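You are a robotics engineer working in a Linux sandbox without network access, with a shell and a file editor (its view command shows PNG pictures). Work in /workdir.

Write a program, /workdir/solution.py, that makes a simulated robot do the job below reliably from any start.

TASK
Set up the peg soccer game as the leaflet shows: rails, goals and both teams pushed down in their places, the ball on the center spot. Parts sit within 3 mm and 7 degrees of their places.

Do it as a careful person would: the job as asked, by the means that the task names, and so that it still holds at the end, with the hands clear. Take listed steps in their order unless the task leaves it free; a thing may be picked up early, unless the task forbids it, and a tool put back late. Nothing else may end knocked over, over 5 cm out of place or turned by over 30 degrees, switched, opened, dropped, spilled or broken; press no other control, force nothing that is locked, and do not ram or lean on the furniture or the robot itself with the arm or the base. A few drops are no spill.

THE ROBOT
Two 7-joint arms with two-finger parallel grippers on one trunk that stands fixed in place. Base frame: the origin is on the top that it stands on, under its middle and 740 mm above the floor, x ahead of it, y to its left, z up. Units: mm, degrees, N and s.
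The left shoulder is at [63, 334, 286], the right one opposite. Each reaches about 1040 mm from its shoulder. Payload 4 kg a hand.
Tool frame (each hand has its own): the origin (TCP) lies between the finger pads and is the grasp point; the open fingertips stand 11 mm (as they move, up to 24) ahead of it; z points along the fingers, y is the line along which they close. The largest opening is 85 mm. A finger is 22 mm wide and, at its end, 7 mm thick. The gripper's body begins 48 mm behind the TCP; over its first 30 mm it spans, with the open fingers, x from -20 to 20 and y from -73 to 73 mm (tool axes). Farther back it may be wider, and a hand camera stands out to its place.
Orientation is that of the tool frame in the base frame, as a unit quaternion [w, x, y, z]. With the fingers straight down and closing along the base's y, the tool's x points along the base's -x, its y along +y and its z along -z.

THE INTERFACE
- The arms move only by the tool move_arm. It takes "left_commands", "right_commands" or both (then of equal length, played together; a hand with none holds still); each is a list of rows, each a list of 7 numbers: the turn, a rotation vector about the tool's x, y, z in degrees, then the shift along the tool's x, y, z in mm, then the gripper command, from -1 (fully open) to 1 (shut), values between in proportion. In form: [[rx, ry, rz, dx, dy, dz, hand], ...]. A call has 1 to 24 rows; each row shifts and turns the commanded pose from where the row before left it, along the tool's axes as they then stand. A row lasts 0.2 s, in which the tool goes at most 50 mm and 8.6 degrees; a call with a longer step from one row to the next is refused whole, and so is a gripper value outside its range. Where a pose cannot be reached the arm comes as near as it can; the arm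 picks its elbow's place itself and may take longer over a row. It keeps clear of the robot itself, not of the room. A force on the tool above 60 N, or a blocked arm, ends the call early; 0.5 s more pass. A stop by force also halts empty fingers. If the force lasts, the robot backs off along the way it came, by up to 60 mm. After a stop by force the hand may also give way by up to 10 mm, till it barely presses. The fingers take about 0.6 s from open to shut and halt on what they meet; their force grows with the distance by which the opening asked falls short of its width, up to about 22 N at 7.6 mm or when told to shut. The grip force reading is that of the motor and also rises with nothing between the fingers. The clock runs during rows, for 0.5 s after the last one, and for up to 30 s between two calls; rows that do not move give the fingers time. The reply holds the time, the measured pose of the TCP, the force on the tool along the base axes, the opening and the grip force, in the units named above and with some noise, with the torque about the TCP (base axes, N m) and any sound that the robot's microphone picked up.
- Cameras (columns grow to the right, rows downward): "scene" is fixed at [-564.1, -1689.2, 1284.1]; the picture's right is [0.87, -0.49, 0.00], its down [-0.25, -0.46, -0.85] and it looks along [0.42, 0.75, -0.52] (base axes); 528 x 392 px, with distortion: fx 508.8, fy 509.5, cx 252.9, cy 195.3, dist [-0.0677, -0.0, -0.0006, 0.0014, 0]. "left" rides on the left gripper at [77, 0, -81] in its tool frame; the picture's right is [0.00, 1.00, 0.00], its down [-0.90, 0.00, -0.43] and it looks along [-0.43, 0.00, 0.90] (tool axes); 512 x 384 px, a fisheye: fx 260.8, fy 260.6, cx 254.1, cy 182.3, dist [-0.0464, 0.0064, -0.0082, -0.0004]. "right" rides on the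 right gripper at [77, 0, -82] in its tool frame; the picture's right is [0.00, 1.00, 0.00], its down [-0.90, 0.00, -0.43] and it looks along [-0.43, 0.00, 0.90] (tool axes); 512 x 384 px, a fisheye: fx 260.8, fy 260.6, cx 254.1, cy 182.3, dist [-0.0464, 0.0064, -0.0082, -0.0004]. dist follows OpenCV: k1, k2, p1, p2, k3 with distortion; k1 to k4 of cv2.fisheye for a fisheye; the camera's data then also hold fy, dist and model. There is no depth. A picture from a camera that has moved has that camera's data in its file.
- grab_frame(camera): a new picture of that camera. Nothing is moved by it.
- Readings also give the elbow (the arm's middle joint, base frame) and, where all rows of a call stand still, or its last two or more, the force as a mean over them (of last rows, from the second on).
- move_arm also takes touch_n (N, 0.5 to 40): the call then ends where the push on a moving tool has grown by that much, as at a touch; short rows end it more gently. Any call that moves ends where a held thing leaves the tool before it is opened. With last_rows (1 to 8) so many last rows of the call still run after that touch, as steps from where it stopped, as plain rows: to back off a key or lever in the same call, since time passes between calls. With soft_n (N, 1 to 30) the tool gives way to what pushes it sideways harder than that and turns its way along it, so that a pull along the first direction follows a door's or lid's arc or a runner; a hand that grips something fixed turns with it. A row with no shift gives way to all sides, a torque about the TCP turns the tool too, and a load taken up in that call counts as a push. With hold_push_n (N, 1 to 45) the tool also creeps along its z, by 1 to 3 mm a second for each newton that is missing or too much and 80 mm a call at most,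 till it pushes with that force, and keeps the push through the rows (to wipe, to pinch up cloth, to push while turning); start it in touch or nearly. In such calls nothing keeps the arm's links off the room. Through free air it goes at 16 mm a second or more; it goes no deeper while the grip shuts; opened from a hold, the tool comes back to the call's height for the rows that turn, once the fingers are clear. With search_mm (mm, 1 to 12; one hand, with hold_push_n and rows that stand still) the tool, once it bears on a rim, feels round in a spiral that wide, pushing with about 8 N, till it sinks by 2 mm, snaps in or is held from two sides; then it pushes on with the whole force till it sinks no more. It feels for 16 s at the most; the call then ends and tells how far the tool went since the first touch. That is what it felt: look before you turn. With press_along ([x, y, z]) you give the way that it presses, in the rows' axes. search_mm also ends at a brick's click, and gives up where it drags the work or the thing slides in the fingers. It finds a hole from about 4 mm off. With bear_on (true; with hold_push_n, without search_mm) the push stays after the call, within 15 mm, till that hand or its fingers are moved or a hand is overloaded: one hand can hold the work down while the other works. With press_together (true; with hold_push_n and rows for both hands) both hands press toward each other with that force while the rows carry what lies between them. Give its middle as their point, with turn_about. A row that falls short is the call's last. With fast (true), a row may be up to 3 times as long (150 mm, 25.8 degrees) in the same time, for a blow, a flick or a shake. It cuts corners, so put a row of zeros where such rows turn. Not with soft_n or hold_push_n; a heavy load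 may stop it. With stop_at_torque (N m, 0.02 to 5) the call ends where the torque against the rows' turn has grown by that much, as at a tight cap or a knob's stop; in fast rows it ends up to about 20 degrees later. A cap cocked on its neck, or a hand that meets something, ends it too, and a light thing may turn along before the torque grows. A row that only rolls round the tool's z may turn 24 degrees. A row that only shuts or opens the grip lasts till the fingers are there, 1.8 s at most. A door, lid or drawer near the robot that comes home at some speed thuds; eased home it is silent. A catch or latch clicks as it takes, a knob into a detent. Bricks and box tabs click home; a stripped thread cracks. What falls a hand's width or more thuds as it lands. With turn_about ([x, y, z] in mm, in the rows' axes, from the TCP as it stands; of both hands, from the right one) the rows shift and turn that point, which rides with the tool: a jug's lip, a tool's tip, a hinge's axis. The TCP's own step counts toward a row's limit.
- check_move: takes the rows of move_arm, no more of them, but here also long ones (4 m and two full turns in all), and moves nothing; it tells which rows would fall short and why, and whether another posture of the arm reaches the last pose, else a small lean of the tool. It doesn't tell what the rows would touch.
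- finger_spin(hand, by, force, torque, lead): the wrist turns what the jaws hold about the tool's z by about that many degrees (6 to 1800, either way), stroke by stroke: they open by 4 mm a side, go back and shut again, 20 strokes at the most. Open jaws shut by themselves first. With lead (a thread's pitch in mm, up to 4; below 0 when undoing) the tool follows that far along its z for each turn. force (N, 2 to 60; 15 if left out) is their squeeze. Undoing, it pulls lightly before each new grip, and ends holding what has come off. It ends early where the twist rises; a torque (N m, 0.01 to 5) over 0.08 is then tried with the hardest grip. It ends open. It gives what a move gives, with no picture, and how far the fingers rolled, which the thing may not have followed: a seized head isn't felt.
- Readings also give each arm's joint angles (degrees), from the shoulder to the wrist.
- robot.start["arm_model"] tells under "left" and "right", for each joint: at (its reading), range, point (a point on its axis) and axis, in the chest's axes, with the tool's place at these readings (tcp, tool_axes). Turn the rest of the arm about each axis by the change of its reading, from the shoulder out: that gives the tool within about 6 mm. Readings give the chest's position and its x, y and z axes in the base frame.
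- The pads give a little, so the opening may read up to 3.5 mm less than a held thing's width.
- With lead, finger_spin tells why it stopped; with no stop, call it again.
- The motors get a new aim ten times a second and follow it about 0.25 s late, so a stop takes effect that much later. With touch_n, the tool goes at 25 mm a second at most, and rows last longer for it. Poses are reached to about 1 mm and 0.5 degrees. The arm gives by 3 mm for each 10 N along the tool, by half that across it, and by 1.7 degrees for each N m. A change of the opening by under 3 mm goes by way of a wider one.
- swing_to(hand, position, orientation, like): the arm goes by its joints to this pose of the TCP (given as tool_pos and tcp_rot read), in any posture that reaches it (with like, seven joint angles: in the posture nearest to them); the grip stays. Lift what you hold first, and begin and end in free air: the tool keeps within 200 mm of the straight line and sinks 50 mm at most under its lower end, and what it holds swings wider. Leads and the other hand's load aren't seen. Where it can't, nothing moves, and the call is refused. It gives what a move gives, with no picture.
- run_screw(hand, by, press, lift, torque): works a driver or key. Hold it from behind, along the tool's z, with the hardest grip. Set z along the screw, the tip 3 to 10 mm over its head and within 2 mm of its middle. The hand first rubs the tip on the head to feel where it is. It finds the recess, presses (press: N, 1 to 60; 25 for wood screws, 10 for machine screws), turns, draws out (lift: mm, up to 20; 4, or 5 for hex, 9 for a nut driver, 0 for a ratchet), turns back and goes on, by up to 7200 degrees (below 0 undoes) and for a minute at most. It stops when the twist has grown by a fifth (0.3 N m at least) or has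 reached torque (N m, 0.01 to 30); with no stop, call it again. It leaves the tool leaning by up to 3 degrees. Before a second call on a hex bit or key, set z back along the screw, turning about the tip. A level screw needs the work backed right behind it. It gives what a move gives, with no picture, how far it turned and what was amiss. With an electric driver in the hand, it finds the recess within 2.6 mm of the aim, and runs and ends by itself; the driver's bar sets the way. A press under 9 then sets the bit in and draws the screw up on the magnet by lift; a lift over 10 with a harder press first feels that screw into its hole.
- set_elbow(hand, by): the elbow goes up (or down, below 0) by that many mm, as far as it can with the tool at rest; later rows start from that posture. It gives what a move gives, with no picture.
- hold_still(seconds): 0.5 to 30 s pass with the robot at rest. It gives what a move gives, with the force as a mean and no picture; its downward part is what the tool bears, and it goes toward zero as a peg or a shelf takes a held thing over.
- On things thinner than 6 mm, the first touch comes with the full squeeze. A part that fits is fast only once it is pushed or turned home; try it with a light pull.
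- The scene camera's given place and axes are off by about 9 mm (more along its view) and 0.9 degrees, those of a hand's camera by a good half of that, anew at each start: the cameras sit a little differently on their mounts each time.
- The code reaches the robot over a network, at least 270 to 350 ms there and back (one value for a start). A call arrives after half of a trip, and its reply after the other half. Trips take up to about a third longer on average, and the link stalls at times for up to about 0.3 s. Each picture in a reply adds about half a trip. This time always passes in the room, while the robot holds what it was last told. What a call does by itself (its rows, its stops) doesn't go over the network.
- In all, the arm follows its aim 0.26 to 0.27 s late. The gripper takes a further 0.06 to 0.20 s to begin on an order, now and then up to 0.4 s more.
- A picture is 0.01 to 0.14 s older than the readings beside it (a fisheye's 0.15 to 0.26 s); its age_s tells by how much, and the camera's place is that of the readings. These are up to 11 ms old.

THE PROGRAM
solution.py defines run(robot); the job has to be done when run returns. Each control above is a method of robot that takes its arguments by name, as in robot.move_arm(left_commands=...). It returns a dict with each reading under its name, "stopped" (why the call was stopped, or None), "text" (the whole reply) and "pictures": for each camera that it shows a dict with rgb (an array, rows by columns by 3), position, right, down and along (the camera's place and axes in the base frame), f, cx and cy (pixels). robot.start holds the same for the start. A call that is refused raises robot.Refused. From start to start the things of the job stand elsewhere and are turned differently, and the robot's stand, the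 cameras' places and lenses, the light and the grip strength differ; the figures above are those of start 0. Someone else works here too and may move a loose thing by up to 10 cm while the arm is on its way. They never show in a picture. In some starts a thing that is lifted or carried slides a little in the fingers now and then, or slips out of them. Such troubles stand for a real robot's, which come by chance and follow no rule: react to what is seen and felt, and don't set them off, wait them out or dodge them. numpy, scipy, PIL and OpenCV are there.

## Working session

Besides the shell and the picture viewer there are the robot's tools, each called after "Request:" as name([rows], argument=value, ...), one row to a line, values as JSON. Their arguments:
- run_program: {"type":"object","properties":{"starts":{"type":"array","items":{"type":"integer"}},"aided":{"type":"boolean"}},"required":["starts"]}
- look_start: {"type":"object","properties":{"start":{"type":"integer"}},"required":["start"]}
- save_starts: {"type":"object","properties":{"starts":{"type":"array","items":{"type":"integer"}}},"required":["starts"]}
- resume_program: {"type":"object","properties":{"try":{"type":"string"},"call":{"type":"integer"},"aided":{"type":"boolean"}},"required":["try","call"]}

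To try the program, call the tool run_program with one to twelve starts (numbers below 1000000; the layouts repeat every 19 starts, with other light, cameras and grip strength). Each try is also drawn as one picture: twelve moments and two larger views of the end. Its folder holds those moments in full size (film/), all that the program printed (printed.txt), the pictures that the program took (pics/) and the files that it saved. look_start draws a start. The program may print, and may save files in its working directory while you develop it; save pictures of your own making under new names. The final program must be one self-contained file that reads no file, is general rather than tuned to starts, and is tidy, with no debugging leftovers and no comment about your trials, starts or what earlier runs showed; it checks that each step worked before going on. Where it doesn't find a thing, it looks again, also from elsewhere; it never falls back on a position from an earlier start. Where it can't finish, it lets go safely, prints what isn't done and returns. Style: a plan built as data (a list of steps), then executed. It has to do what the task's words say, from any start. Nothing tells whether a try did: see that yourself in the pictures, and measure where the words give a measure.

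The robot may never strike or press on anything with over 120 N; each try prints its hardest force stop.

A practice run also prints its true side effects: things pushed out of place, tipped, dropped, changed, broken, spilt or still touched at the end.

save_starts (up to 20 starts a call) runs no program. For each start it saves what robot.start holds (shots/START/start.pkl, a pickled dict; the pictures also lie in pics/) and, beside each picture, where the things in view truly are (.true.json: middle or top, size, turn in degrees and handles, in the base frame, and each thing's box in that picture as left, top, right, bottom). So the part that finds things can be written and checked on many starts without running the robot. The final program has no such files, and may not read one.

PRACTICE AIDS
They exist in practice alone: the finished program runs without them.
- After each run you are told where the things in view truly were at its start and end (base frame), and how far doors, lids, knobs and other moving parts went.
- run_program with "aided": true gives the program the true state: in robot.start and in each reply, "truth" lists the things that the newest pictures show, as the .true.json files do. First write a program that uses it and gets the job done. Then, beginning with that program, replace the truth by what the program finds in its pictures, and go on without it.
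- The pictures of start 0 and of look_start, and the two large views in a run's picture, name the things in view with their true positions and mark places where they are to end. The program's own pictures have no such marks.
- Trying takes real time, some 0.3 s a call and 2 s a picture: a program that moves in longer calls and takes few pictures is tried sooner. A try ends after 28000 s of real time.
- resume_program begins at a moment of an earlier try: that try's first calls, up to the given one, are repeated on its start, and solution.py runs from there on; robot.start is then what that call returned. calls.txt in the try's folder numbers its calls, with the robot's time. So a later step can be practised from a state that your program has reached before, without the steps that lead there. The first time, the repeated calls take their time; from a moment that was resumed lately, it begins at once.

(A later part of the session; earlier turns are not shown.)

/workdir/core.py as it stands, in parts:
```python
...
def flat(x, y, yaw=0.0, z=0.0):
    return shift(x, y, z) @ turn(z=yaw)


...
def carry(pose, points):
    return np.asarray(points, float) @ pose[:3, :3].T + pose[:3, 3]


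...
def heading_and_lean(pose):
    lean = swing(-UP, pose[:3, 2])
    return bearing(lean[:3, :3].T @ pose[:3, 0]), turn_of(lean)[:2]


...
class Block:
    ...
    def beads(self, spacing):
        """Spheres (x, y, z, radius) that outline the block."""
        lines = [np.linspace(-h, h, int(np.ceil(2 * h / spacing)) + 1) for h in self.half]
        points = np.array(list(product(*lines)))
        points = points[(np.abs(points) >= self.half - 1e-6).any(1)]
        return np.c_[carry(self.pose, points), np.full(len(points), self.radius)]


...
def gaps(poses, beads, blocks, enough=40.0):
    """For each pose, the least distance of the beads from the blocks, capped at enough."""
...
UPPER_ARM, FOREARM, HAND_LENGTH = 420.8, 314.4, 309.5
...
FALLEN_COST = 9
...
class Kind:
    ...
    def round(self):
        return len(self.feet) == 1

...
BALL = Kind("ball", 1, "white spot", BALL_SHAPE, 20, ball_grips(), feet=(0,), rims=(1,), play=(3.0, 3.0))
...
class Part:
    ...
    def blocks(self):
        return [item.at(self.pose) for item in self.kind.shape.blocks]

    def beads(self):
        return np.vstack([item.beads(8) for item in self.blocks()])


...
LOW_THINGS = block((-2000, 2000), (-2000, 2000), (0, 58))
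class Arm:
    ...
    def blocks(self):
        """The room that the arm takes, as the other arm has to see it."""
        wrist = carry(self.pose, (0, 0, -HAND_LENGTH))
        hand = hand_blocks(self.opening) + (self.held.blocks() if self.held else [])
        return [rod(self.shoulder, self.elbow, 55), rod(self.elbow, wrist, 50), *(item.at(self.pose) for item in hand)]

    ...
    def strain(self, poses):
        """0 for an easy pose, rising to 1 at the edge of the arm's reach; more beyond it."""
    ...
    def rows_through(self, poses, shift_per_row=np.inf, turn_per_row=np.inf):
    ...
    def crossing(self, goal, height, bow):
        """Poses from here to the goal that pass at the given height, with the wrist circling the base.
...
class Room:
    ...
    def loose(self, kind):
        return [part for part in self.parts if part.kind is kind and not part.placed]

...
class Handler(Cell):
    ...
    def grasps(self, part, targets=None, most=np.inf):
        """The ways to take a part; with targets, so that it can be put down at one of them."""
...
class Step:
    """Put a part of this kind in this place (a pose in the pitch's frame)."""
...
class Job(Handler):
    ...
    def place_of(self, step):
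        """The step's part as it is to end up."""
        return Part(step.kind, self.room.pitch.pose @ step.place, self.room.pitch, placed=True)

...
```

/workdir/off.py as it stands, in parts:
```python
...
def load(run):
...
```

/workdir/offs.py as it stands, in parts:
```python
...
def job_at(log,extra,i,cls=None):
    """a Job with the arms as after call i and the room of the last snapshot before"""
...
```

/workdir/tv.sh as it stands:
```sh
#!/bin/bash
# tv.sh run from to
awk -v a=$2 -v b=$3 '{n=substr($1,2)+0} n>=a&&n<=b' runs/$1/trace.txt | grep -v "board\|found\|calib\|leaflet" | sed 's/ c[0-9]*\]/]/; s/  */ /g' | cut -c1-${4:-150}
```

```bash
cd /workdir && cat src/g_handle.py
```

```text
# ---------------------------------------------------------------- handling parts

ABOVE_PART, ABOVE_PLACE = 48.0, 12.0


def between_pads(grip, pose):
    """What becomes of a part's pose in the tool frame when the pads close on it in about this grip."""
    across = grip.pose[1, :3]
    point = carry(inverse(pose), PAD_POINT)
    contact = carry(pose, point - across * carry(grip.pose, point)[1])
    return shift(contact[0], 0, contact[2]) @ swing(pose[:3, :3] @ across, (0, 1, 0)) @ shift(*-contact) @ pose


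def slid(pose, x):
    """A held part's pose after shifts and turns about the middle of the pads, along the tool's axes."""
    return about(PAD_POINT)(np.eye(4), x) @ pose


class Guesses:
    """Where a part's place may truly be, as shifts and turns from where it was seen; tries narrow them down."""

    def __init__(self, kind):
        random = np.random.default_rng(0)
        spread = (0.7, 0.45, 0.25) if not kind.round else (0.7, 0.7, 0.0)
        self.kind = kind
        self.samples = random.normal(size=(1500, 3)) * spread * random.choice((1, 1, 2.5), (1500, 1))
        self.samples[0] = 0
        self.weights = np.ones(len(self.samples))

    def chance(self, offset):
        error = self.samples - offset
        across = np.abs(error[:, 1]) + max(self.kind.feet) * np.radians(np.abs(error[:, 2]))
        return 1 / (1 + np.hypot(error[:, 0] / self.kind.play[0], across / self.kind.play[1]) ** 6)

    def rule_out(self, offset):
        self.weights *= 1 - 0.9 * self.chance(offset)

    def best(self):
        if self.weights.min() == 1:
            return self.samples[0]
        return max(self.samples[:400], key=lambda offset: self.weights @ self.chance(offset))


class Handler(Cell):
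    """Picks parts up and puts them down."""

    def ways_to_hold(self, arm, tools, blocks, width, opening):
        """(cost, tool pose) for each of the tool poses at which the hand has room to come down and to grip."""
        costs = arm.effort(tools)
        tools, costs = tools[np.isfinite(costs)], costs[np.isfinite(costs)]
        beads, floors = hand_beads(round(opening)), [TABLE] + self.room.boards()
        others = [item for item in blocks if not any(np.array_equal(item.pose, floor.pose) for floor in floors)]
        room = np.minimum(gaps(tools, beads, floors, 9.0) + 3, gaps(tools, beads, others, 12.0))
        room = np.minimum(room, gaps(tools, hand_beads(round(width)), floors, 9.0) + 4)
        tools, costs, room = tools[room > 3.5], costs[room > 3.5], room[room > 3.5]
        for height in (16, 32, ABOVE_PART):
            room = np.minimum(room, gaps(backed_off(tools, height), beads, blocks, 12.0))
        costs = costs + 40 / np.maximum(room, 0.1) ** 2
        return sorted(zip(costs[room > 3.5], tools[room > 3.5]), key=lambda way: way[0])

    def ways_to_put(self, arm, held, width, targets, blocks):
        """(cost, tool pose) for the ways to put a part that is held like this down at one of the targets."""
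        tools = np.array([pose @ spin for pose in targets for spin in held.kind.spins]) @ inverse(held.pose)
        return self.ways_to_hold(arm, tools, blocks, width, width + 10)

    def grasps(self, part, targets=None, most=np.inf):
        """The ways to take a part; with targets, so that it can be put down at one of them."""
        kind, choices = part.kind, []
        pose = part.pose
        if kind.round and not part.upright:
            pose = pose @ turn(z=bearing(UP @ pose[:3, :3]))
        poses = np.array([pose @ spin for spin in kind.spins] + [pose @ turn(z=90), pose @ turn(z=-90)] * kind.round)
        for arm in self.free_arms():
            blocks = self.obstacles(arm, [part])
            for grip in sorted(kind.grips, key=lambda grip: grip.cost):
                if grip.cost > most or sum(choice[0] < grip.cost + 0.5 for choice in choices if choice[1] is arm) > 12:
                    break
                takes = self.ways_to_hold(arm, poses @ inverse(grip.pose), blocks, grip.width, grip.opening)
                puts = [(0, None)]
                if takes and targets:
                    puts = self.ways_to_put(arm, Part(kind, grip.pose), grip.width, targets, blocks)
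                if puts:
                    cost = grip.cost + puts[0][0] + (arm is not self.active) * 0.6
                    choices += [(cost + more, arm, backed_off(tool, ABOVE_PART), [tool], grip) for more, tool in takes]
        return [choice for choice in choices if choice[0] < most]

    def refit(self, part, view):
        """Measures a resting part again from near by; tells whether it is still there, as far as the view shows."""
        if part.board is not None:
            return self.check_board(part.board, view)
        match = part.kind.shape.matcher(self.room.blocks([part]))
        if match(view, part.pose, 2.5).tried < 22:
            return True
        fit = refine(match, [view], part.pose, (sliding, (5, 5, 5) if part.kind.round else (0.4, 0.4, 0.3)))
        trace("refit", part.kind.name, fit.pose[:3, 3], fit.pose[:3, 3] - part.pose[:3, 3], fit.share, fit.hits)
        if fit.share < 0.4:
            return False
        part.pose = fit.pose
        return True

    def grip(self, arm, kind, grip, pose):
        """Shuts the fingers on a part at this pose; opens them and backs off if it is not there."""
        arm.fingers(0)
        trace("closed", arm.opening, arm.force, (inverse(pose @ inverse(grip.pose)) @ arm.pose)[:3, 3])
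        if abs(arm.opening - grip.width + 1) > 3:
            arm.failed.append(arm.aim)
            arm.fingers(grip.opening)
            arm.back_off(ABOVE_PART)
            raise Moved(f"the fingers did not close on the {kind.name}")
        arm.held, arm.held_width = Part(kind, between_pads(grip, inverse(arm.pose) @ pose)), grip.width

    def pick(self, part, choices):
        """Takes the part by one of the choices, looking at it on the way down; gives the arm."""
        kind = part.kind
        _, arm, _, (tool,), grip = self.first_reachable(choices, f"to take the {kind.name}")
        trace("pick", kind.name, arm.name, tool[:3, 3], heading_and_lean(tool), grip.cost, grip.width)
        part.pose = tool @ grip.pose
        arm.fingers(grip.opening)
        if not self.refit(part, arm.picture()):
            raise Moved(f"the {kind.name} is not where it was")
        tool = part.pose @ inverse(grip.pose)
        arm.go([backed_off(tool, ABOVE_PART)], 10, rest=1)
        if arm.move([tool], 5, rest=2, touch=5):
            arm.failed.append(tool)
            arm.back_off(ABOVE_PART)
            raise Moved(f"the fingers did not get down to the {kind.name}")
        if part.board is None:
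            if not self.refit(part, arm.picture()):
                arm.back_off(ABOVE_PART)
                raise Moved(f"the {kind.name} is not between the fingers")
            arm.go([part.pose @ inverse(grip.pose)], 10, rest=1)
        self.grip(arm, kind, grip, part.pose)
        self.room.parts.remove(part)
        arm.origin, arm.unsure = part, kind in RAILS
        for height, pace in ((14, 4), (ABOVE_PART, 15)):
            arm.go([shift(z=height) @ arm.aim], pace, rest=3)
            if arm.force[2] < -1.3:
                arm.failed.append(tool)
                arm.move([part.pose @ inverse(arm.held.pose)], 3, touch=6)
                self.let_go(arm)
                self.room.parts.append(part)
                raise Moved(f"something heavier came up with the {kind.name}")
        return arm

    def hand_overs(self, giver, target):
        """The ways to pass the held part on: (cost, giver, its pose, (), the taker's grip, its relative pose)."""
        held, taker = giver.held, self.other(giver)
        hand = hand_blocks(giver.held_width + 16)
        blocks = [TABLE, LOW_THINGS] + self.room.blocks()
        pairs = []
        for grip, spin in product(held.kind.grips, held.kind.spins):
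            relative = held.pose @ spin @ inverse(grip.pose)
            coming = [relative @ shift(z=-back) for back in (0, 20, 45)]
            room = gaps(coming, hand_beads(round(grip.width + 24)), hand, 25.0).min()
            if room > 8 and relative[2, 2] > -0.55:
                fits = self.ways_to_put(taker, Part(held.kind, grip.pose), grip.width, [target], self.room.blocks())
                pairs.append((grip.cost + 40 / room + (fits[0][0] if fits else 20), grip, relative))
        choices = []
        for cost, grip, relative in sorted(pairs, key=lambda pair: pair[0])[:6]:
            level = swing(relative[:3, 2] + UP, -UP)
            apart = bearing(level[:3, :3] @ (UP - relative[:3, 2]))
            across = bearing(taker.base - giver.base)
            poses = np.array([shift(*spot, 0) @ shift(z=z) @ turn(z=across - apart + yaw) @ level
                              for spot in self.meeting_spots() for z in (130, 180) for yaw in range(-60, 61, 20)])
            costs = cost + giver.effort(poses) + taker.effort(poses @ relative) + poses[:, 2, 3] / 60
            room = np.minimum(gaps(poses, giver.beads(), blocks), gaps(poses @ relative, hand_beads(30), blocks))
            choices += [(total, giver, pose, (), grip, relative)
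                        for total, pose, clear in zip(costs, poses, room > 15) if clear and np.isfinite(total)]
        return choices

    def meeting_spots(self):
        """Where the hands may meet: over the pitch, or nearer to the middle between the arms."""
        x, y = self.room.pitch.pose[:2, 3]
        return [(x - 25, y), (x - 25, y / 2), (x - 25, 0), (x + 25, y / 2)]

    def hand_over(self, giver, target):
        """Passes the held rail or goal to the other hand, at best in a grip that suits the target; gives that hand."""
        held, taker = giver.held, self.other(giver)
        choices = self.hand_overs(giver, target)
        for _ in range(5):
            choice = self.first_reachable(choices, f"to pass the {held.kind.name} on")
            grip, relative = choice[4:]
            try:
                self.travel(taker, giver.pose @ relative @ shift(z=-45), then=[giver.pose @ relative])
                break
            except NoWay:
                trace("taker has no way", heading_and_lean(giver.pose), heading_and_lean(giver.pose @ relative))
                choices = [other for other in choices if norm(turn_of(inverse(other[2]) @ choice[2])) > 10
                           or norm(other[2][:3, 3] - choice[2][:3, 3]) > 60]
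        else:
            raise NoWay(f"the hands cannot meet to pass the {held.kind.name} on")
        trace("hand over", giver.name, giver.pose[:3, 3], heading_and_lean(giver.pose), grip.cost, grip.width)
        taker.fingers(min(grip.width + 24, FULL_OPENING))
        views = [arm.picture().seen_from(giver.pose) for arm in (giver, taker)]
        fit = self.fit_held(giver, views, (5, 1, 5, 6, 6, 2), relative @ grip.pose)
        trace("  seen", fit.share, fit.hits, (inverse(relative @ grip.pose) @ fit.pose)[:3, 3], turn_of(inverse(relative @ grip.pose) @ fit.pose))
        if fit.share < 0.5:
            self.show(giver)
            raise Trouble(f"the {held.kind.name} was not held as it was thought to be")
        pose = giver.pose @ fit.pose
        tool = pose @ inverse(grip.pose)
        taker.go([tool @ shift(z=-45)], 10, rest=1)
        if taker.move([tool], 5, rest=2, touch=4):
            taker.failed.append(tool)
            taker.go([taker.aim @ shift(z=-45)], 10)
            raise Trouble(f"the fingers met the {held.kind.name} too early")
        self.grip(taker, held.kind, grip, pose)
        taker.origin, taker.unsure, giver.held = giver.origin, True, None
        giver.fingers(giver.held_width + 16)
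        giver.go([giver.aim @ shift(z=-60)], 10, rest=1)
        self.active = giver
        taker.fingers(0)
        return taker

    def finger_on(self, point, force, way=np.eye(4), without=()):
        """Presses on the point with shut fingers, which have room to go on along the way; gives the arm."""
        tilts = np.repeat((0, -20, 20, -35, 35), 12)
        tools = np.array([hand_pose(point, 30 * k) @ turn(y=tilt) @ shift(z=-fingertip(0) - abs(tilt) / 5)
                          for k, tilt in enumerate(tilts)])
        choices = []
        for arm in self.free_arms():
            costs = arm.effort(tools) + arm.effort(way @ tools) + np.abs(tilts) / 10
            moves = [shift(z=2) @ blend(np.eye(4), way, share) for share in np.linspace(0, 1, 9)]
            moves += [shift(z=z) @ end for z in (20, ABOVE_PART) for end in (np.eye(4), way)]
            room = np.min([gaps(move @ tools, hand_beads(0), self.obstacles(arm, without), 12.0) for move in moves], 0)
            choices += [(cost + 40 / clear ** 2, arm, shift(z=ABOVE_PART) @ tool, [tool, way @ tool])
                        for cost, clear, tool in zip(costs, room, tools) if clear > 3 and np.isfinite(cost)]
        _, arm, _, (tool, _) = self.first_reachable(choices, "to touch the part")
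        arm.fingers(0)
        arm.move([shift(z=14) @ tool], 5, touch=force)
        arm.move([shift(z=-10) @ tool], 1.2, touch=force)
        trace("finger on", arm.name, (arm.pose[:3, 3] - tool[:3, 3]), arm.force)
        return arm

    def push_home(self, part):
        """Pushes on the top of a rail, a goal or a player in its place, and harder if it is felt to stand too high."""
        with suppress(NoWay):
            for force in () if part.kind is BALL else (8, 16):
                arm = self.finger_on(carry(part.pose, (0, 0, part.kind.shape.size[2])), force, without=[part])
                gap = gaps([arm.pose], arm.beads(), part.blocks())[0]
                trace("pressed", gap)
                arm.lift(ABOVE_PART)
                if gap < 1.5:
                    break

    def drag(self, part):
        """Slides a fallen part with a fingertip to where it can be gripped; gives it as it should then lie, or None."""
        beads, blocks = part.beads() + (0, 0, 2.5, 0), self.room.blocks([part])
        least = min(gaps([np.eye(4)], beads, blocks)[0], 1.0) - 0.8
        along = bearing(part.pose[:3, 2 if part.kind.round else 0])
        for length, angle in product((25, 50, 80, 120), (0, 180, 90, -90, 45, -45, 135, -135, 8, -8, 172, -172)):
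            step = carry(turn(z=along + angle), (length, 0, 0))
            if gaps([shift(*share * step) for share in np.linspace(0, 1, 12)], beads, blocks).min() < least:
                continue
            there = Part(part.kind, shift(*step) @ part.pose)
            self.room.parts.remove(part)
            choices = self.room.on_table(there.middle) and self.grasps(there)
            self.room.parts.append(part)
            if choices:
                with suppress(NoWay):
                    arm = self.finger_on(part.core + part.kind.width / 2 * UP, 3, shift(*1.15 * step), [part])
                    trace("drag", part.kind.name, step)
                    arm.move([shift(z=-1.2) @ arm.aim, shift(*1.15 * step - 1.2 * UP) @ arm.aim], 4, rest=1)
                    trace("  dragged", arm.force)
                    arm.lift(ABOVE_PART)
                    return there
        return None

    def fit_held(self, arm, views, sizes, start=None, shape=None):
        """Fits the held part's pose to views that are given in the tool frame; the other camera sees it as shape."""
        held = arm.held
        start = held.pose if start is None else start
        matchers = {True: held.kind.shape.matcher(held=True),
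                    False: (shape or held.kind.shape).matcher(finger_blocks(arm.opening + 1), glare=True)}
        return refine(lambda view, *rest: matchers[view.camera == arm.name](view, *rest), views, start, (slid, sizes))

    def has_slid(self, arm, view):
        """Whether the hand's own picture disagrees with how the part is thought to lie in it."""
        held = arm.held
        fit = self.fit_held(arm, [view.seen_from(view.tool)], (0.3, 0.3, 0.3, 0.2, 0.5, 0.2))
        moved = norm(carry(fit.pose, held.kind.shape.points) - carry(held.pose, held.kind.shape.points)).max()
        trace("own view", fit.share, fit.hits, moved, (inverse(held.pose) @ fit.pose)[:3, 3])
        return fit.share < 0.6 or moved > 1.5

    def measure_held(self, arm, views):
        """The best fit of the held part, by its outline or a rail's near face; a fallen end rail may be upside down."""
        held, kind = arm.held, arm.held.kind
        side = carry(inverse(held.pose), views[-1].eye)[1]
        shapes = [kind.shape, kind.shape.face(side, kind.colour)] if kind in RAILS else [kind.shape]

        def best(*starts):
            fits = [self.fit_held(arm, views, (6, 0.3, 6, 0.03, 10, 0.3), *pair) for pair in product(starts, shapes)]
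            return max(fits, key=lambda fit: fit.share)

        fit = best(held.pose)
        if fit.share < 0.7:
            slides = product((-7, 0, 7), (0, 7), (-16, -6, 6, 16))
            fit = best(fit.pose, *(slid(held.pose, (x, 0, z, 0, tilt, 0)) for x, z, tilt in slides))
        if kind is END_RAIL and arm.origin.board is None:
            flipped = best(about(kind.shape.middle)(fit.pose, (0, 0, 0, 0, 180, 0)))
            return flipped if flipped.share > fit.share + 0.02 else fit
        return fit

    def show(self, arm):
        """Holds the part before the other hand's camera and measures how it lies in the fingers."""
        held, other = arm.held, self.other(arm)
        angle = 45 if held.kind.round else 15
        choices = []
        for (k, spot), middle, side in product(enumerate(self.meeting_spots()), (0, 180), (-1, 1)):
            poses = np.array([hand_pose((*spot, 165), middle + side * turned) for turned in (angle, -angle)])
            cost = arm.effort(poses) @ (1, 0.5) + k
            choices += [(cost, arm, poses[0], poses[1:])] * int(np.isfinite(cost))
        turned = self.first_reachable(choices, "to show the part")[3]
        views = [arm.picture().seen_from(arm.pose)]
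        point = carry(arm.pose, held.middle)
        distance = max(190, 150 + 0.3 * held.kind.shape.size[0])
        views.append(self.look(point, distance, np.sign(other.base[1]) * 90, 35, [other]).seen_from(arm.pose))
        arm.go(turned, rest=3)
        views.append(other.picture().seen_from(arm.pose))
        fit = self.measure_held(arm, views)
        trace("shown", fit.share, fit.hits, (inverse(held.pose) @ fit.pose)[:3, 3], turn_of(inverse(held.pose) @ fit.pose))
        if fit.share > 0.45:
            held.pose = fit.pose
        arm.unsure, self.active = False, other
        self.park(other)

    def bring(self, arm, targets, height):
        """Carries the held part to this height over one of the targets; gives that target, suitably spun."""
        held = arm.held
        ways = self.ways_to_put(arm, held, arm.held_width, targets, self.obstacles(arm))
        choices = [(cost, arm, shift(z=height) @ tool, [tool]) for cost, tool in ways]
        return self.first_reachable(choices, f"to put the {held.kind.name} down")[3][0] @ held.pose

    def height_over(self, arm, target):
        """How high the held part's higher foot is over its place."""
        feet = [(x, 0, 0) for x in arm.held.kind.feet]
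        return carry(inverse(target) @ arm.pose @ arm.held.pose, feet)[:, 2].max()

    def push_in(self, arm, target, tool):
        """Pushes the held part on down, giving way sideways, until it sinks no more; gives its height."""
        height, stuck = self.height_over(arm, target), 0
        for _ in range(8):
            tool = shift(*np.clip(arm.force * (1, 1, 0) / 10, -0.7, 0.7)) @ tool
            arm.move([shift(z=height - 5 if stuck else min(height, 0) - 3) @ tool], 1.0, touch=8 if stuck else 5)
            before, height = height, self.height_over(arm, target)
            trace("  push", height, arm.force @ target[:3, :3], arm.torque @ target[:3, :3])
            stuck = stuck + 1 if before - height < 0.5 else 0
            if height < 1.5 or stuck > (arm.held.kind.from_rim(height) > 3.5):
                break
        return height

    def feel_in(self, arm, target, guesses, tries):
        """Lowers the part with light touches, at the likeliest spots in turn; tells whether it has gone in."""
        kind = arm.held.kind
        for _ in range(tries):
            tool = target @ flat(*guesses.best()) @ inverse(arm.held.pose)
            arm.go([shift(z=kind.depth + 3) @ tool], 5, rest=2)
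            lag = np.clip((arm.pose[:3, 3] - arm.aim[:3, 3]) * (1, 1, 0), -1, 1)
            tool = shift(*-0.5 * lag) @ tool
            arm.move([shift(z=kind.depth + 2) @ tool, shift(z=-2.5) @ tool], 1.3, touch=4)
            height = self.height_over(arm, target)
            reached = inverse(target) @ arm.pose @ arm.held.pose
            trace("touch", height, reached[:2, 3], bearing(reached[:3, 0]), arm.force @ target[:3, :3], arm.torque @ target[:3, :3])
            if height < kind.depth and kind.from_rim(height) > 1.5:
                height = self.push_in(arm, target, tool)
            if height < min(kind.rims) - 3.5:
                return True
            arm.go([shift(z=max(kind.depth + 3 - height, 0) + 1) @ arm.aim], 5)
            if height > kind.depth + 2:
                return False
            guesses.rule_out(np.array([*reached[:2, 3], bearing(reached[:3, 0])]))
        return False

    def let_go(self, arm):
        """Opens the fingers a little and rises; gives the part as it was left."""
        part = Part(arm.held.kind, arm.pose @ arm.held.pose)
        if arm.force[2] > 3:
            arm.go([shift(z=(arm.force[2] - 2) / 4) @ arm.aim], 1.5)
        arm.held = None
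        arm.fingers(arm.held_width + 10)
        arm.go([shift(z=20) @ arm.aim], 6)
        arm.lift(ABOVE_PART - 10)
        return part

    def lower(self, arm, target):
        """Sets the held part down on what is under it."""
        tool = target @ inverse(arm.held.pose)
        arm.go([shift(z=7) @ tool], 5, rest=2)
        arm.move([shift(z=-4) @ tool], 0.6, touch=1.5)
        trace("lowered", self.height_over(arm, target), arm.force)

    def set_down(self, arm, spots):
        """Puts the held part down on one of the spots."""
        target = self.bring(arm, spots, ABOVE_PLACE)
        if self.has_slid(arm, arm.picture()):
            with suppress(NoWay):
                self.show(arm)
            target = self.bring(arm, spots, ABOVE_PLACE)
        self.lower(arm, target)
        part = self.let_go(arm)
        part.pose = frame((*part.pose[:2, 3], target[2, 3]), target[:3, :3])
        part.set_aside = True
        self.room.parts.append(part)

    def put_back(self, arm):
        """Lowers the held part till it touches, where it came from or else on a free spot; gives it as it was left."""
        try:
            self.bring(arm, [arm.origin.pose], 2 * ABOVE_PLACE)
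        except NoWay:
            poses = np.array([hand_pose(spot[:3, 3] + 150 * UP, heading)
                              for spot in self.room.free_spots() for heading in range(0, 360, 90)])
            choices = [(cost, arm, pose, ()) for cost, pose in zip(arm.effort(poses), poses) if cost < np.inf]
            self.first_reachable(choices, f"to put the {arm.held.kind.name} back")
        arm.move([shift(z=-arm.aim[2, 3]) @ arm.aim], 3, touch=3)
        return self.let_go(arm)

    def seat(self, arm, place):
        """Puts the held part into its place, which is given in the pitch's frame."""
        kind, pitch, shown = arm.held.kind, self.room.pitch, arm.unsure
        if shown:
            self.show(arm)
        guesses = Guesses(kind)
        for _ in range(6):
            spun = inverse(pitch.pose) @ self.bring(arm, [pitch.pose @ place], kind.depth + ABOVE_PLACE)
            view = arm.picture()
            if not self.check_board(pitch, view, [item.at(arm.pose) for item in arm.held.blocks()]):
                continue
            if self.has_slid(arm, view) and not shown:
                self.show(arm)
                shown = True
                continue
            if kind is BALL:
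                return self.lower(arm, pitch.pose @ spun)
            if self.feel_in(arm, pitch.pose @ spun, guesses, 6):
                return
            arm.lift(ABOVE_PLACE)
            self.show(arm)
            shown, guesses = True, Guesses(kind)
        raise Trouble(f"the {kind.name} does not go into its place")
```

```bash
cd /workdir && cat src/h_plan.py src/z_dbg.py; cat offs.py; cat final.py; cat dev.py
```

```text
# ---------------------------------------------------------------- the plan

TOLERANCE = 2.5
MOST_TRIES = 9


@dataclass(eq=False)
class Step:
    """Put a part of this kind in this place (a pose in the pitch's frame)."""
    name: str
    kind: Kind
    place: np.ndarray
    part: Part = None
    tries: int = 0


def make_plan(line_up):
    """The leaflet's steps, in its order."""
    sides = {LONG_RAIL: ("far side", "near side"), END_RAIL: ("red end", "blue end"), GOAL: ("red end", "blue end")}
    plan = [Step(f"{kind.name} at the {side}", kind, place)
            for kind in sides for side, place in zip(sides[kind], PITCH_SLOTS[kind])]
    plan += [Step(f"{team} player at {hole}", PLAYERS[team], flat(*hole, 0, 7))
             for team in ("red", "blue") for hole in line_up[team]]
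    return plan + [Step("ball on the center spot", BALL, flat(0, 0, 0, 17))]


class Job(Handler):
    """Executes a plan."""

    def place_of(self, step):
        """The step's part as it is to end up."""
        return Part(step.kind, self.room.pitch.pose @ step.place, self.room.pitch, placed=True)

    def look_for(self, kind, point):
        """Finds a part that has got away near the point."""
        if kind.round:
            self.find_again(point, 200)
        else:
            self.room.parts = [part for part in self.room.parts if part.kind is not kind or part.board]
            self.find_fallen(kind, point)
        if self.room.lacks(kind):
            self.find_anywhere(kind)

    def take(self, part, choices):
        """Picks the part up and gives the arm, or None if no hand gets there."""
        try:
            return self.pick(part, choices) if choices else None
        except NoWay:
            return None
        except Moved:
            if part.board is None:
                self.look_for(part.kind, part.middle)
            raise

    def empty(self, arm):
        """Stands a held player or ball on a free spot; if that cannot be, puts the part back and looks at it."""
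        with suppress(NoWay):
            if arm.held.kind.round:
                self.set_down(arm, self.room.free_spots())
        if arm.held:
            part = self.put_back(arm)
            self.look_for(part.kind, part.middle)

    def move_aside(self, part):
        """Stands a player or the ball on a free spot, or else lays it there so that it can be stood up next."""
        spots = self.room.free_spots()
        arm = self.take(part, self.grasps(part, spots))
        if not arm and not part.upright and not part.set_aside and self.grasps(part):
            lying = [spot @ shift(z=9) @ turn(z=yaw) @ turn(y=90) @ shift(z=-25)
                     for spot in spots[:3] for yaw in range(0, 360, 45)]
            spots = [pose for pose in lying if self.grasps(Part(part.kind, pose), spots[3:6], FALLEN_COST)]
            arm = spots and self.take(part, self.grasps(part, spots))
        if arm:
            self.set_down(arm, spots)
        return bool(arm)

    def small_parts_near(self, parts, within):
        """The loose players and balls that are so near to these parts, nearest first."""
        beads = np.vstack([part.beads() for part in parts])
        near = {part: gaps([np.eye(4)], beads, part.blocks(), within)[0]
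                for part in self.room.parts if part.kind.round and not part.placed}
        return sorted((part for part in near if near[part] < within), key=near.get)

    def candidates(self, goal):
        """The parts that may go to this place; any that have gone astray come before all others."""
        if not self.room.loose(goal.kind):
            self.find_anywhere(goal.kind)
        parts = sorted(self.room.loose(goal.kind), key=lambda part: norm(part.middle - goal.middle))
        if not parts:
            raise Trouble(f"no {goal.kind.name} is to be found")
        if goal.kind.round:
            return [part for part in parts if self.room.pitch.block().distance(part.middle) < 18] or parts
        return [part for part in parts if part.board is None] or parts

    def clear_round(self, parts, goal):
        """Moves a player or the ball that is near to the parts or their place; tells whether there was any."""
        near = self.small_parts_near([*parts, goal], 70 if goal.kind.round or parts[0].upright else 25)
        return any(self.move_aside(part) for part in near if not (part.set_aside and part.upright))

    def slide_clear(self, parts):
        """Slides one of the parts out of a tight spot; tells whether that could be done."""
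        for part in parts:
            there = (part.kind is BALL or not part.upright) and self.drag(part)
            if there:
                self.look_for(part.kind, there.middle)
                return True
        return False

    def regrip(self, arm, goal):
        """Passes a rail or a goal from hand to hand until its grip suits its place; gives the arm."""
        for _ in range(4):
            if self.ways_to_put(arm, arm.held, arm.held_width, [goal.pose], self.room.blocks()):
                return arm
            arm = self.hand_over(arm, goal.pose)
        raise Trouble(f"the {goal.kind.name} cannot be turned upright")

    def fetch(self, step):
        """Gets a part for the step into a hand, in a grip that suits its place; gives the arm.

        Gives None if a part has come to stand in that place by itself."""
        for _ in range(10):
            goal = self.place_of(step)
            for arm in self.arms:
                if arm.held and (arm.held.kind.round or arm.held.kind is not step.kind):
                    self.empty(arm)
            standing = [part for part in self.room.loose(step.kind) if part.stands_at(goal.pose)]
            if standing:
                self.room.parts.remove(standing[0])
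                return None
            if any(self.move_aside(part) for part in self.small_parts_near([goal], 6)):
                continue
            for arm in self.arms:
                if arm.held:
                    return self.regrip(arm, goal)
            parts = self.candidates(goal)
            for part in parts:
                arm = self.take(part, self.grasps(part, [goal.pose], FALLEN_COST))
                if arm:
                    return arm
            if self.clear_round(parts, goal):
                continue
            arm = not step.kind.round and self.take(parts[0], self.grasps(parts[0]))
            if arm:
                return self.regrip(arm, goal)
            if not self.slide_clear(parts):
                self.look_for(step.kind, parts[0].middle)
                break
        raise Trouble(f"no {step.kind.name} can be taken to its place")

    def put(self, arm, step):
        """Puts the held part in its place and lets go; tells whether it was felt to go all the way down."""
        try:
            self.seat(arm, step.place)
        except Lost:
            raise
        except Trouble as trouble:
            if isinstance(trouble, NoWay) and not step.kind.round:
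                self.hand_over(arm, self.place_of(step).pose)
            else:
                self.park(arm)
                self.find_again(self.place_of(step).middle)
            raise
        home = self.height_over(arm, self.place_of(step).pose) < 1.5 or step.kind is BALL
        self.let_go(arm)
        return home

    def sighting(self, views, part):
        """How high over its place the views show the part, and its pose; (inf, None) if they do not show it there."""
        kind = part.kind
        match = kind.shape.matcher(self.room.blocks([part]))
        fit = refine(match, views, part.pose, (sliding, (2, 2, 1)), (4, 2.5))
        heights = np.arange(0, kind.depth, 8) if len(views) > 1 else []
        for left, right in product(heights, repeat=2):
            if left + right and (left == right or kind in RAILS):
                slope = np.degrees((left - right) / 170)
                start = part.pose @ shift(z=(left + right) / 2) @ turn(y=slope)
                raised = refine(match, views, start, (about((0, 0, 0)), (1, 1, 4, 0.2, 2, 0.5)), (4, 2.5))
                if raised.share > fit.share + 0.08:
                    fit = raised
        feet = carry(inverse(part.pose) @ fit.pose, [(x, 0, 0) for x in kind.feet])
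        trace("in place", kind.name, len(views), fit.share, fit.hits, feet.mean(0))
        if fit.share < 0.3 or norm(feet.mean(0)[:2]) > TOLERANCE:
            return np.inf, None
        return feet[:, 2].max(), fit.pose

    def inspect(self, part):
        """A sighting of the part from near by and from several sides."""
        views = self.look_round(part.middle, 170 + 0.3 * part.kind.shape.size[0], 3, 15)
        self.room.update_board(self.room.pitch, views)
        return self.sighting(views, part)

    def confirm(self, step, views=()):
        """Checks that the step's part is down in its place, and opens the step again if it cannot be pushed there."""
        part = step.part
        if views and self.sighting(views, part)[0] < TOLERANCE:
            return
        height, pose = self.inspect(part)
        if TOLERANCE < height < np.inf:
            self.push_home(part)
            height, pose = self.inspect(part)
        if height < TOLERANCE:
            return
        self.room.parts.remove(part)
        step.part = None
        if pose is None:
            self.look_for(part.kind, part.middle)
        else:
            self.room.parts.append(Part(part.kind, pose))
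        raise Trouble(f"the {step.name} is not in its place")

    def do(self, step):
        try:
            arm = self.fetch(step)
            home = arm and self.put(arm, step)
        except Lost as lost:
            self.look_for(lost.kind, lost.point)
            raise
        step.part = self.place_of(step)
        self.room.parts.append(step.part)
        if home:
            view = arm.picture()
            self.room.update_board(self.room.pitch, [view])
            self.confirm(step, [view])
        else:
            self.push_home(step.part)
            self.confirm(step)

    def review(self, plan):
        """Looks at the whole game from all sides, and opens the steps again whose parts are out of place."""
        views = self.look_round(carry(self.room.pitch.pose, (0, 0, 30)), 250, 4, 10)
        self.room.update_board(self.room.pitch, views)
        for step in plan:
            if step.part:
                with suppress(Trouble):
                    self.confirm(step, views)

    def recover(self, plan):
        """After any trouble: checks that what is done still holds, and gives the arms a fresh start."""
        with suppress(Trouble):
            if any(step.part for step in plan):
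                self.review(plan)
        with suppress(Trouble):
            self.untangle()

    def execute(self, plan):
        """Does the first open step till none is left and a last review finds nothing amiss."""
        while not all(step.part for step in plan):
            step = next(step for step in plan if not step.part)
            step.tries += 1
            if step.tries > MOST_TRIES:
                raise Trouble(f"the {step.name} cannot be set")
            trace("=== step", step.name)
            try:
                self.do(step)
            except Trouble as trouble:
                print(f"{step.name}: {trouble}")
                trace("trouble:", trouble)
                self.recover(plan)
            if all(step.part for step in plan):
                self.review(plan)

    def withdraw(self):
        """Puts back what the hands still hold, and takes them clear."""
        for arm in sorted(self.arms, key=lambda arm: arm is not self.active):
            with suppress(Trouble):
                if arm.held:
                    self.put_back(arm)
            with suppress(Trouble):
                self.park(arm)


def run(robot):
    job, plan = Job(robot), []
    try:
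        plan = make_plan(job.survey())
        job.execute(plan)
        print("The game is set up.")
    except Trouble as trouble:
        print(f"Stopped: {trouble}.")
        left = [step.name for step in plan if not step.part] if plan else ["everything"]
        print("Not done:", ", ".join(left) or "the last check")
    finally:
        job.withdraw()


import time as _time
TRACE = {"file": None, "robot": None, "t0": _time.process_time()}
def trace(*items):
    np.set_printoptions(precision=2, suppress=True, linewidth=200)
    def fmt(x):
        if isinstance(x, (float, np.floating)): return f"{x:.2f}"
        if isinstance(x, tuple): return "(" + " ".join(fmt(y) for y in x) + ")"
        return str(x)
    r = TRACE["robot"]
    head = f"[{r.calls} t{r.t:.0f} c{_time.process_time() - TRACE['t0']:.0f}]" if r else ""
    print(head, *map(fmt, items), file=TRACE["file"], flush=True)
"""rebuild the room of a logged run at a snapshot"""
from off import *
KINDS={k.name:k for k in (LONG_RAIL,END_RAIL,GOAL,BALL,*PLAYERS.values())}
def room_of(snap,room=None):
    calls,what,boards,leaflet,parts=snap
    room=room or Room([np.array([63,334.]),np.array([63,-334.])]); B={b.name:b for b in (room.pitch,room.rack,room.stand)}
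    for b,p in zip(B.values(),boards): b.pose=p
    room.leaflet=leaflet; room.parts=[Part(KINDS[n],p,B.get(b),pl,sa) for n,p,b,pl,sa in parts]
    return room
class Dummy:
    class Refused(Exception): pass
    def __init__(s,start): s.start=start
    def check_move(s,**k): s.checks=getattr(s,'checks',0)+1; return {'text':'ok'}
def job_at(log,extra,i,cls=None):
    """a Job with the arms as after call i and the room of the last snapshot before"""
    j=(cls or Job)(Dummy(log[0][2]))
    room_of([s for s in extra['snaps'] if s[0]<=i][-1],j.room)
    for a in j.arms:
        for n,kw,r in log[:i+1]:
            if a.name+'_tool_pos' in r and n!='grab_frame': a.note(r)
        a.aim=a.pose; a.mount=extra['mounts'][a.name]
    return j
"""builds the clean solution.py (or the file named) from src/, without the tracing"""
import ast,glob,sys,re
src=''.join(open(f).read() for f in sorted(glob.glob('/workdir/src/[a-y]_*.py')))
lines=src.split('\n'); drop=set()
for n in ast.walk(ast.parse(src)):
    if isinstance(n,ast.Expr) and isinstance(n.value,ast.Call) and getattr(n.value.func,'id','')=='trace':
        drop|=set(range(n.lineno-1,n.end_lineno))
out='\n'.join(l for k,l in enumerate(lines) if k not in drop)
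for fn in ast.walk(ast.parse(out)):
    if isinstance(fn,ast.FunctionDef):
        st={n.id for n in ast.walk(fn) if isinstance(n,ast.Name) and isinstance(n.ctx,ast.Store)}|{n.name for n in ast.walk(fn) if isinstance(n,ast.ExceptHandler) and n.name}|{a.arg for a in fn.args.args}
        ld={n.id for n in ast.walk(fn) if isinstance(n,ast.Name) and isinstance(n.ctx,ast.Load)}
        for v in st-ld-{'_','self'}: print('unused',v,'in',fn.name)
for k,l in enumerate(out.split('\n')):
    if len(l)>120: print('long',k+1,l.strip()[:150])
open(sys.argv[1] if len(sys.argv)>1 else '/workdir/solution.py','w').write(out)
print(out.count('\n'),'lines')
import pickle,time,sys,os,traceback,zlib
import numpy as np
import cv2
def slim(r):
    r={k:v for k,v in r.items() if k not in ('scene','left','right')}
    if r.get('pictures'): r['pictures']={c:{**p,'rgb':cv2.imencode('.png',p['rgb'])[1]} for c,p in r['pictures'].items()}
    return r
class Wrap:
    """Logs every call for offline study; can open the fingers during a carry, to practise recovery."""
    def __init__(s,robot,cfg):
        s._r=robot; s.start=robot.start; s.Refused=robot.Refused; s.log=[('start',{},robot.start)]; s.truth=robot.start.get('truth'); s.t=0; s.calls=0
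        s.cfg=cfg; s.rng=np.random.default_rng(zlib.crc32(robot.start['pictures']['scene']['rgb'].tobytes())+cfg.get('seed',0)); s.cur=None; s.due=None; s.drops=0; s.jobs=[]
    def inject(s,kw):
        for arm in s.jobs[0].arms:
            rows=kw.get(arm.name+'_commands')
            if not rows or not arm.held or arm.origin is None: continue
            if arm.origin is not s.cur:
                s.cur=arm.origin; s.due=None; name=arm.held.kind.name.split()[-1]
                if s.drops<s.cfg.get('most',3) and s.rng.random()<s.cfg.get(name,0):
                    s.due=int(s.rng.integers(2,12) if s.rng.random()<0.3 else s.rng.integers(12,90 if name=='rail' else 42))
            if s.due is None or 'touch_n' in kw: continue
            if s.due>=len(rows): s.due-=len(rows); continue
            k=min(s.due,11); s.due=None; s.drops+=1
            c=1-2*min(arm.held_width+22,85)/85; Z=[0.0]*6
            more=(rows[k:k+5]+[Z+[1.0]]*5)[:5]
            tip=[[8.0*s.rng.choice([-1,1])]+Z[:5]+[1.0]]*3 if arm.aim[2,3]>95 and s.rng.random()<s.cfg.get('tip',0) else []
            if tip: more=[Z+[1.0]]*5
            kw[arm.name+'_commands']=rows[:k]+tip+[r[:6]+[c if i<3 else 1.0] for i,r in enumerate(more)]+[Z+[1.0]]*4
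            s.core.trace('INJECT drop',arm.held.kind.name,'row',k,'of',len(rows),'tipped'*bool(tip))
    def __getattr__(s,name):
        f=getattr(s._r,name)
        def g(**kw):
            if name=='move_arm' and s.cfg: s.inject(kw)
            r=f(**kw); s.log.append((name,kw,slim(r))); s.calls=len(s.log)-1; s.t=r.get('t',s.t)
            if r.get('truth'): s.truth=r['truth']
            if r.get('stopped') and "row's line" not in r['stopped']: s.core.trace('STOP',r['stopped'][:150])
            if 'sound' in r['text'] or 'microphone' in r['text']: s.core.trace('SOUND',[l for l in r['text'].split('\n') if 'sound' in l or 'microphone' in l])
            return r
        return g
    def dump(s,**extra):
        for _,_,r in s.log:
            for c in ('scene','left','right'):
                if c in r and isinstance(r[c],dict) and 'rgb' in r[c]: del r[c]
        pickle.dump((s.log,extra),open('log.pkl','wb'))
def main(robot,core):
    cfg=eval(open('/workdir/inject.txt').read())
    w=Wrap(robot,cfg); w.core=core; core.TRACE['robot']=w; core.TRACE['file']=open('trace.txt','w')
    jobs=w.jobs; J=core.Job; snaps=[]
    class Job(J):
        def __init__(s,r): J.__init__(s,r); jobs.append(s)
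        def execute(s,plan): return J.execute(s,[plan[k] for k in cfg['steps']] if 'steps' in cfg else plan)
        def snap(s,*what):
            r=s.room; snaps.append((w.calls,what,[b.pose for b in (r.pitch,r.rack,r.stand)],r.leaflet,[(p.kind.name,p.pose,p.board and p.board.name,p.placed,p.set_aside) for p in r.parts]))
        def look_for(s,kind,point):
            s.snap('look_for',kind.name,point); core.trace('look for',kind.name,point); J.look_for(s,kind,point)
        def candidates(s,goal):
            s.snap('candidates',goal.kind.name,goal.pose); return J.candidates(s,goal)
    core.Job=Job
    try: core.run(w)
    except Exception: traceback.print_exc(file=core.TRACE['file']); print('CRASH',traceback.format_exc()[-400:])
    finally:
        core.TRACE['file'].flush(); j=jobs[0]
        w.dump(mounts={a.name:a.mount for a in j.arms},pitch=j.room.pitch.pose,snaps=snaps)
```

```bash
cd /workdir && cat > t22.py <<'EOF'
from offs import *
np.set_printoptions(precision=1,suppress=True,linewidth=200)
views,extra,log=load('runs/025_start218'); j=job_at(log,extra,449)
L,R=j.arms; j.active=L
ball=j.room.loose(BALL)[0]; print(ball.middle)
print('L',L.aim[:3,3],'R',R.aim[:3,3],R.elbow, carry(R.pose,(0,0,-HAND_LENGTH)))
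goal=j.place_of(Step('',BALL,flat(0,0,0,17)))
ch=sorted(j.grasps(ball,[goal.pose],FALLEN_COST),key=lambda c:c[0])
for c in ch[:3]:
    arm=c[1]; g=c[2]; beads=arm.beads()
    print(round(c[0],1),g[:3,3],heading_and_lean(g),'strain',arm.strain([g,c[3][0]]))
    for h in (100,190,335):
        for bow in (0,110,-60,-150):
            poses=arm.crossing(g,h,bow); dense=np.array(arm.rows_through(poses,16)[0])
            print('   ',h,bow,'strain',round(arm.strain(dense).max(),2),'room',round(gaps(poses[:-1],beads,j.room.blocks()+[LOW_THINGS]).min(),1),'other',[round(gaps(dense,beads,[b]).min()) for b in R.blocks()[:2]],round(gaps(dense,beads,R.blocks()[2:]).min()))
EOF
python3 t22.py; ./tv.sh 025_start218 440 470 160 | head -40
```

```text
[ 168.  -404.    10.7]
L [255.2 644.9 334. ] R [ 255.8 -642.4  335.5] [  65.2 -399.2  701.9] [ 256.7 -642.4  645. ]
4.9 [ 168.4 -400.5   78.4] (np.float64(-95.92783977511264), array([-9.9,  1.1])) strain [0.8 0.7]
    100 0 strain 0.81 room -56.0 other [11, 40] 40
    100 110 strain 0.81 room -57.9 other [11, 40] 40
    100 -60 strain 0.81 room -55.0 other [11, 40] 40
    100 -150 strain 1.25 room -140.5 other [11, 40] 40
    190 0 strain 1.03 room -40.8 other [9, 40] 40
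    190 110 strain 1.03 room -42.5 other [9, 40] 40
    190 -60 strain 1.03 room -54.4 other [9, 40] 40
    190 -150 strain 1.45 room -140.7 other [9, 40] 40
    335 0 strain 1.61 room -36.0 other [-4, 33] 40
    335 110 strain 1.61 room 34.1 other [-4, 33] 40
    335 -60 strain 1.61 room -53.6 other [-4, 33] 40
    335 -150 strain 1.87 room -140.7 other [-4, 33] 40
4.9 [ 168.8 -396.6   79.2] (np.float64(-95.92472670418768), array([-19.9,   2.1])) strain [0.2 0.1]
    100 0 strain 0.23 room -54.2 other [15, 40] 40
    100 110 strain 0.23 room -57.5 other [15, 40] 40
    100 -60 strain 0.23 room -54.2 other [15, 40] 40
    100 -150 strain 0.88 room -113.5 other [15, 40] 40
    190 0 strain 0.44 room -40.0 other [9, 40] 40
    190 110 strain 0.44 room -43.5 other [9, 40] 40
    190 -60 strain 0.44 room -50.9 other [9, 40] 40
    190 -150 strain 1.07 room -113.3 other [9, 40] 40
    335 0 strain 1.04 room -18.3 other [-7, 40] 40
    335 110 strain 1.04 room 32.8 other [-7, 40] 40
    335 -60 strain 1.04 room -35.7 other [-7, 40] 40
    335 -150 strain 1.48 room -113.3 other [-7, 40] 40
5.1 [ 169.1 -400.7   78.4] (np.float64(-107.92773234840256), array([-9.5,  3.1])) strain [0.8 0.8]
    100 0 strain 0.86 room -56.1 other [21, 40] 40
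    100 110 strain 0.86 room -59.6 other [21, 40] 40
    100 -60 strain 0.86 room -56.6 other [21, 40] 40
    100 -150 strain 1.28 room -143.0 other [21, 40] 40
    190 0 strain 1.07 room -41.3 other [13, 40] 40
    190 110 strain 1.07 room -45.2 other [13, 40] 40
    190 -60 strain 1.07 room -55.7 other [13, 40] 40
    190 -150 strain 1.48 room -142.9 other [13, 40] 40
    335 0 strain 1.65 room -35.9 other [-1, 40] 40
    335 110 strain 1.65 room 34.1 other [-1, 40] 40
    335 -60 strain 1.65 room -55.7 other [-1, 40] 40
    335 -150 strain 1.9 room -142.9 other [-1, 40] 40
[440 t896] own view 1.00 21 0.77 [-0.68 -0.01 -0.28]
[442 t901] touch 5.90 [-0.26 0.46] -0.14 [ 0.15 -0.88 0.6 ] [-0.04 -0.04 0.03]
[443 t904] push -0.30 [-0.11 -0.7 0.4 ] [-0.01 -0.05 0. ]
[447 t909] in place blue player 1 0.55 28 [0.61 0.49 0. ]
[447 t909] === step ball on the center spot
[450 t917] no way left [ 168.36 -400.52 78.42] (-95.93 [-9.93 1.07])
[451 t917] no way left [ 174.02 -399.6 79.22] (36.07 [-11.76 16.2 ])
[452 t917] no way left [ 169.07 -400.68 78.42] (72.07 [-9.5 3.11])
[453 t917] no way left [ 169.73 -400.98 78.42] (-119.93 [-8.65 5.02])
[454 t917] no way left [ 174.02 -399.6 79.22] (-143.93 [-11.76 16.2 ])
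[455 t917] no way left [ 168.36 -400.52 78.42] (-95.93 [-9.93 1.07])
[456 t917] no way left [ 169.07 -400.68 78.42] (72.07 [-9.5 3.11])
[457 t917] no way left [ 170.31 -401.41 78.42] (48.07 [-7.43 6.72])
[458 t917] no way left [ 169.73 -400.98 78.42] (-119.93 [-8.65 5.02])
[459 t917] no way left [ 174.02 -399.6 79.22] (-143.93 [-11.76 16.2 ])
[465 t960] finger on right [-0.19 0.82 -6.21] [-0.4 0.5 1. ]
[465 t960] drag ball [-23.3 9.05 0. ]
[466 t964] dragged [-0.2 -3.7 13.7]
[467 t966] look for ball [ 144.65 -394.92 10.71]
```

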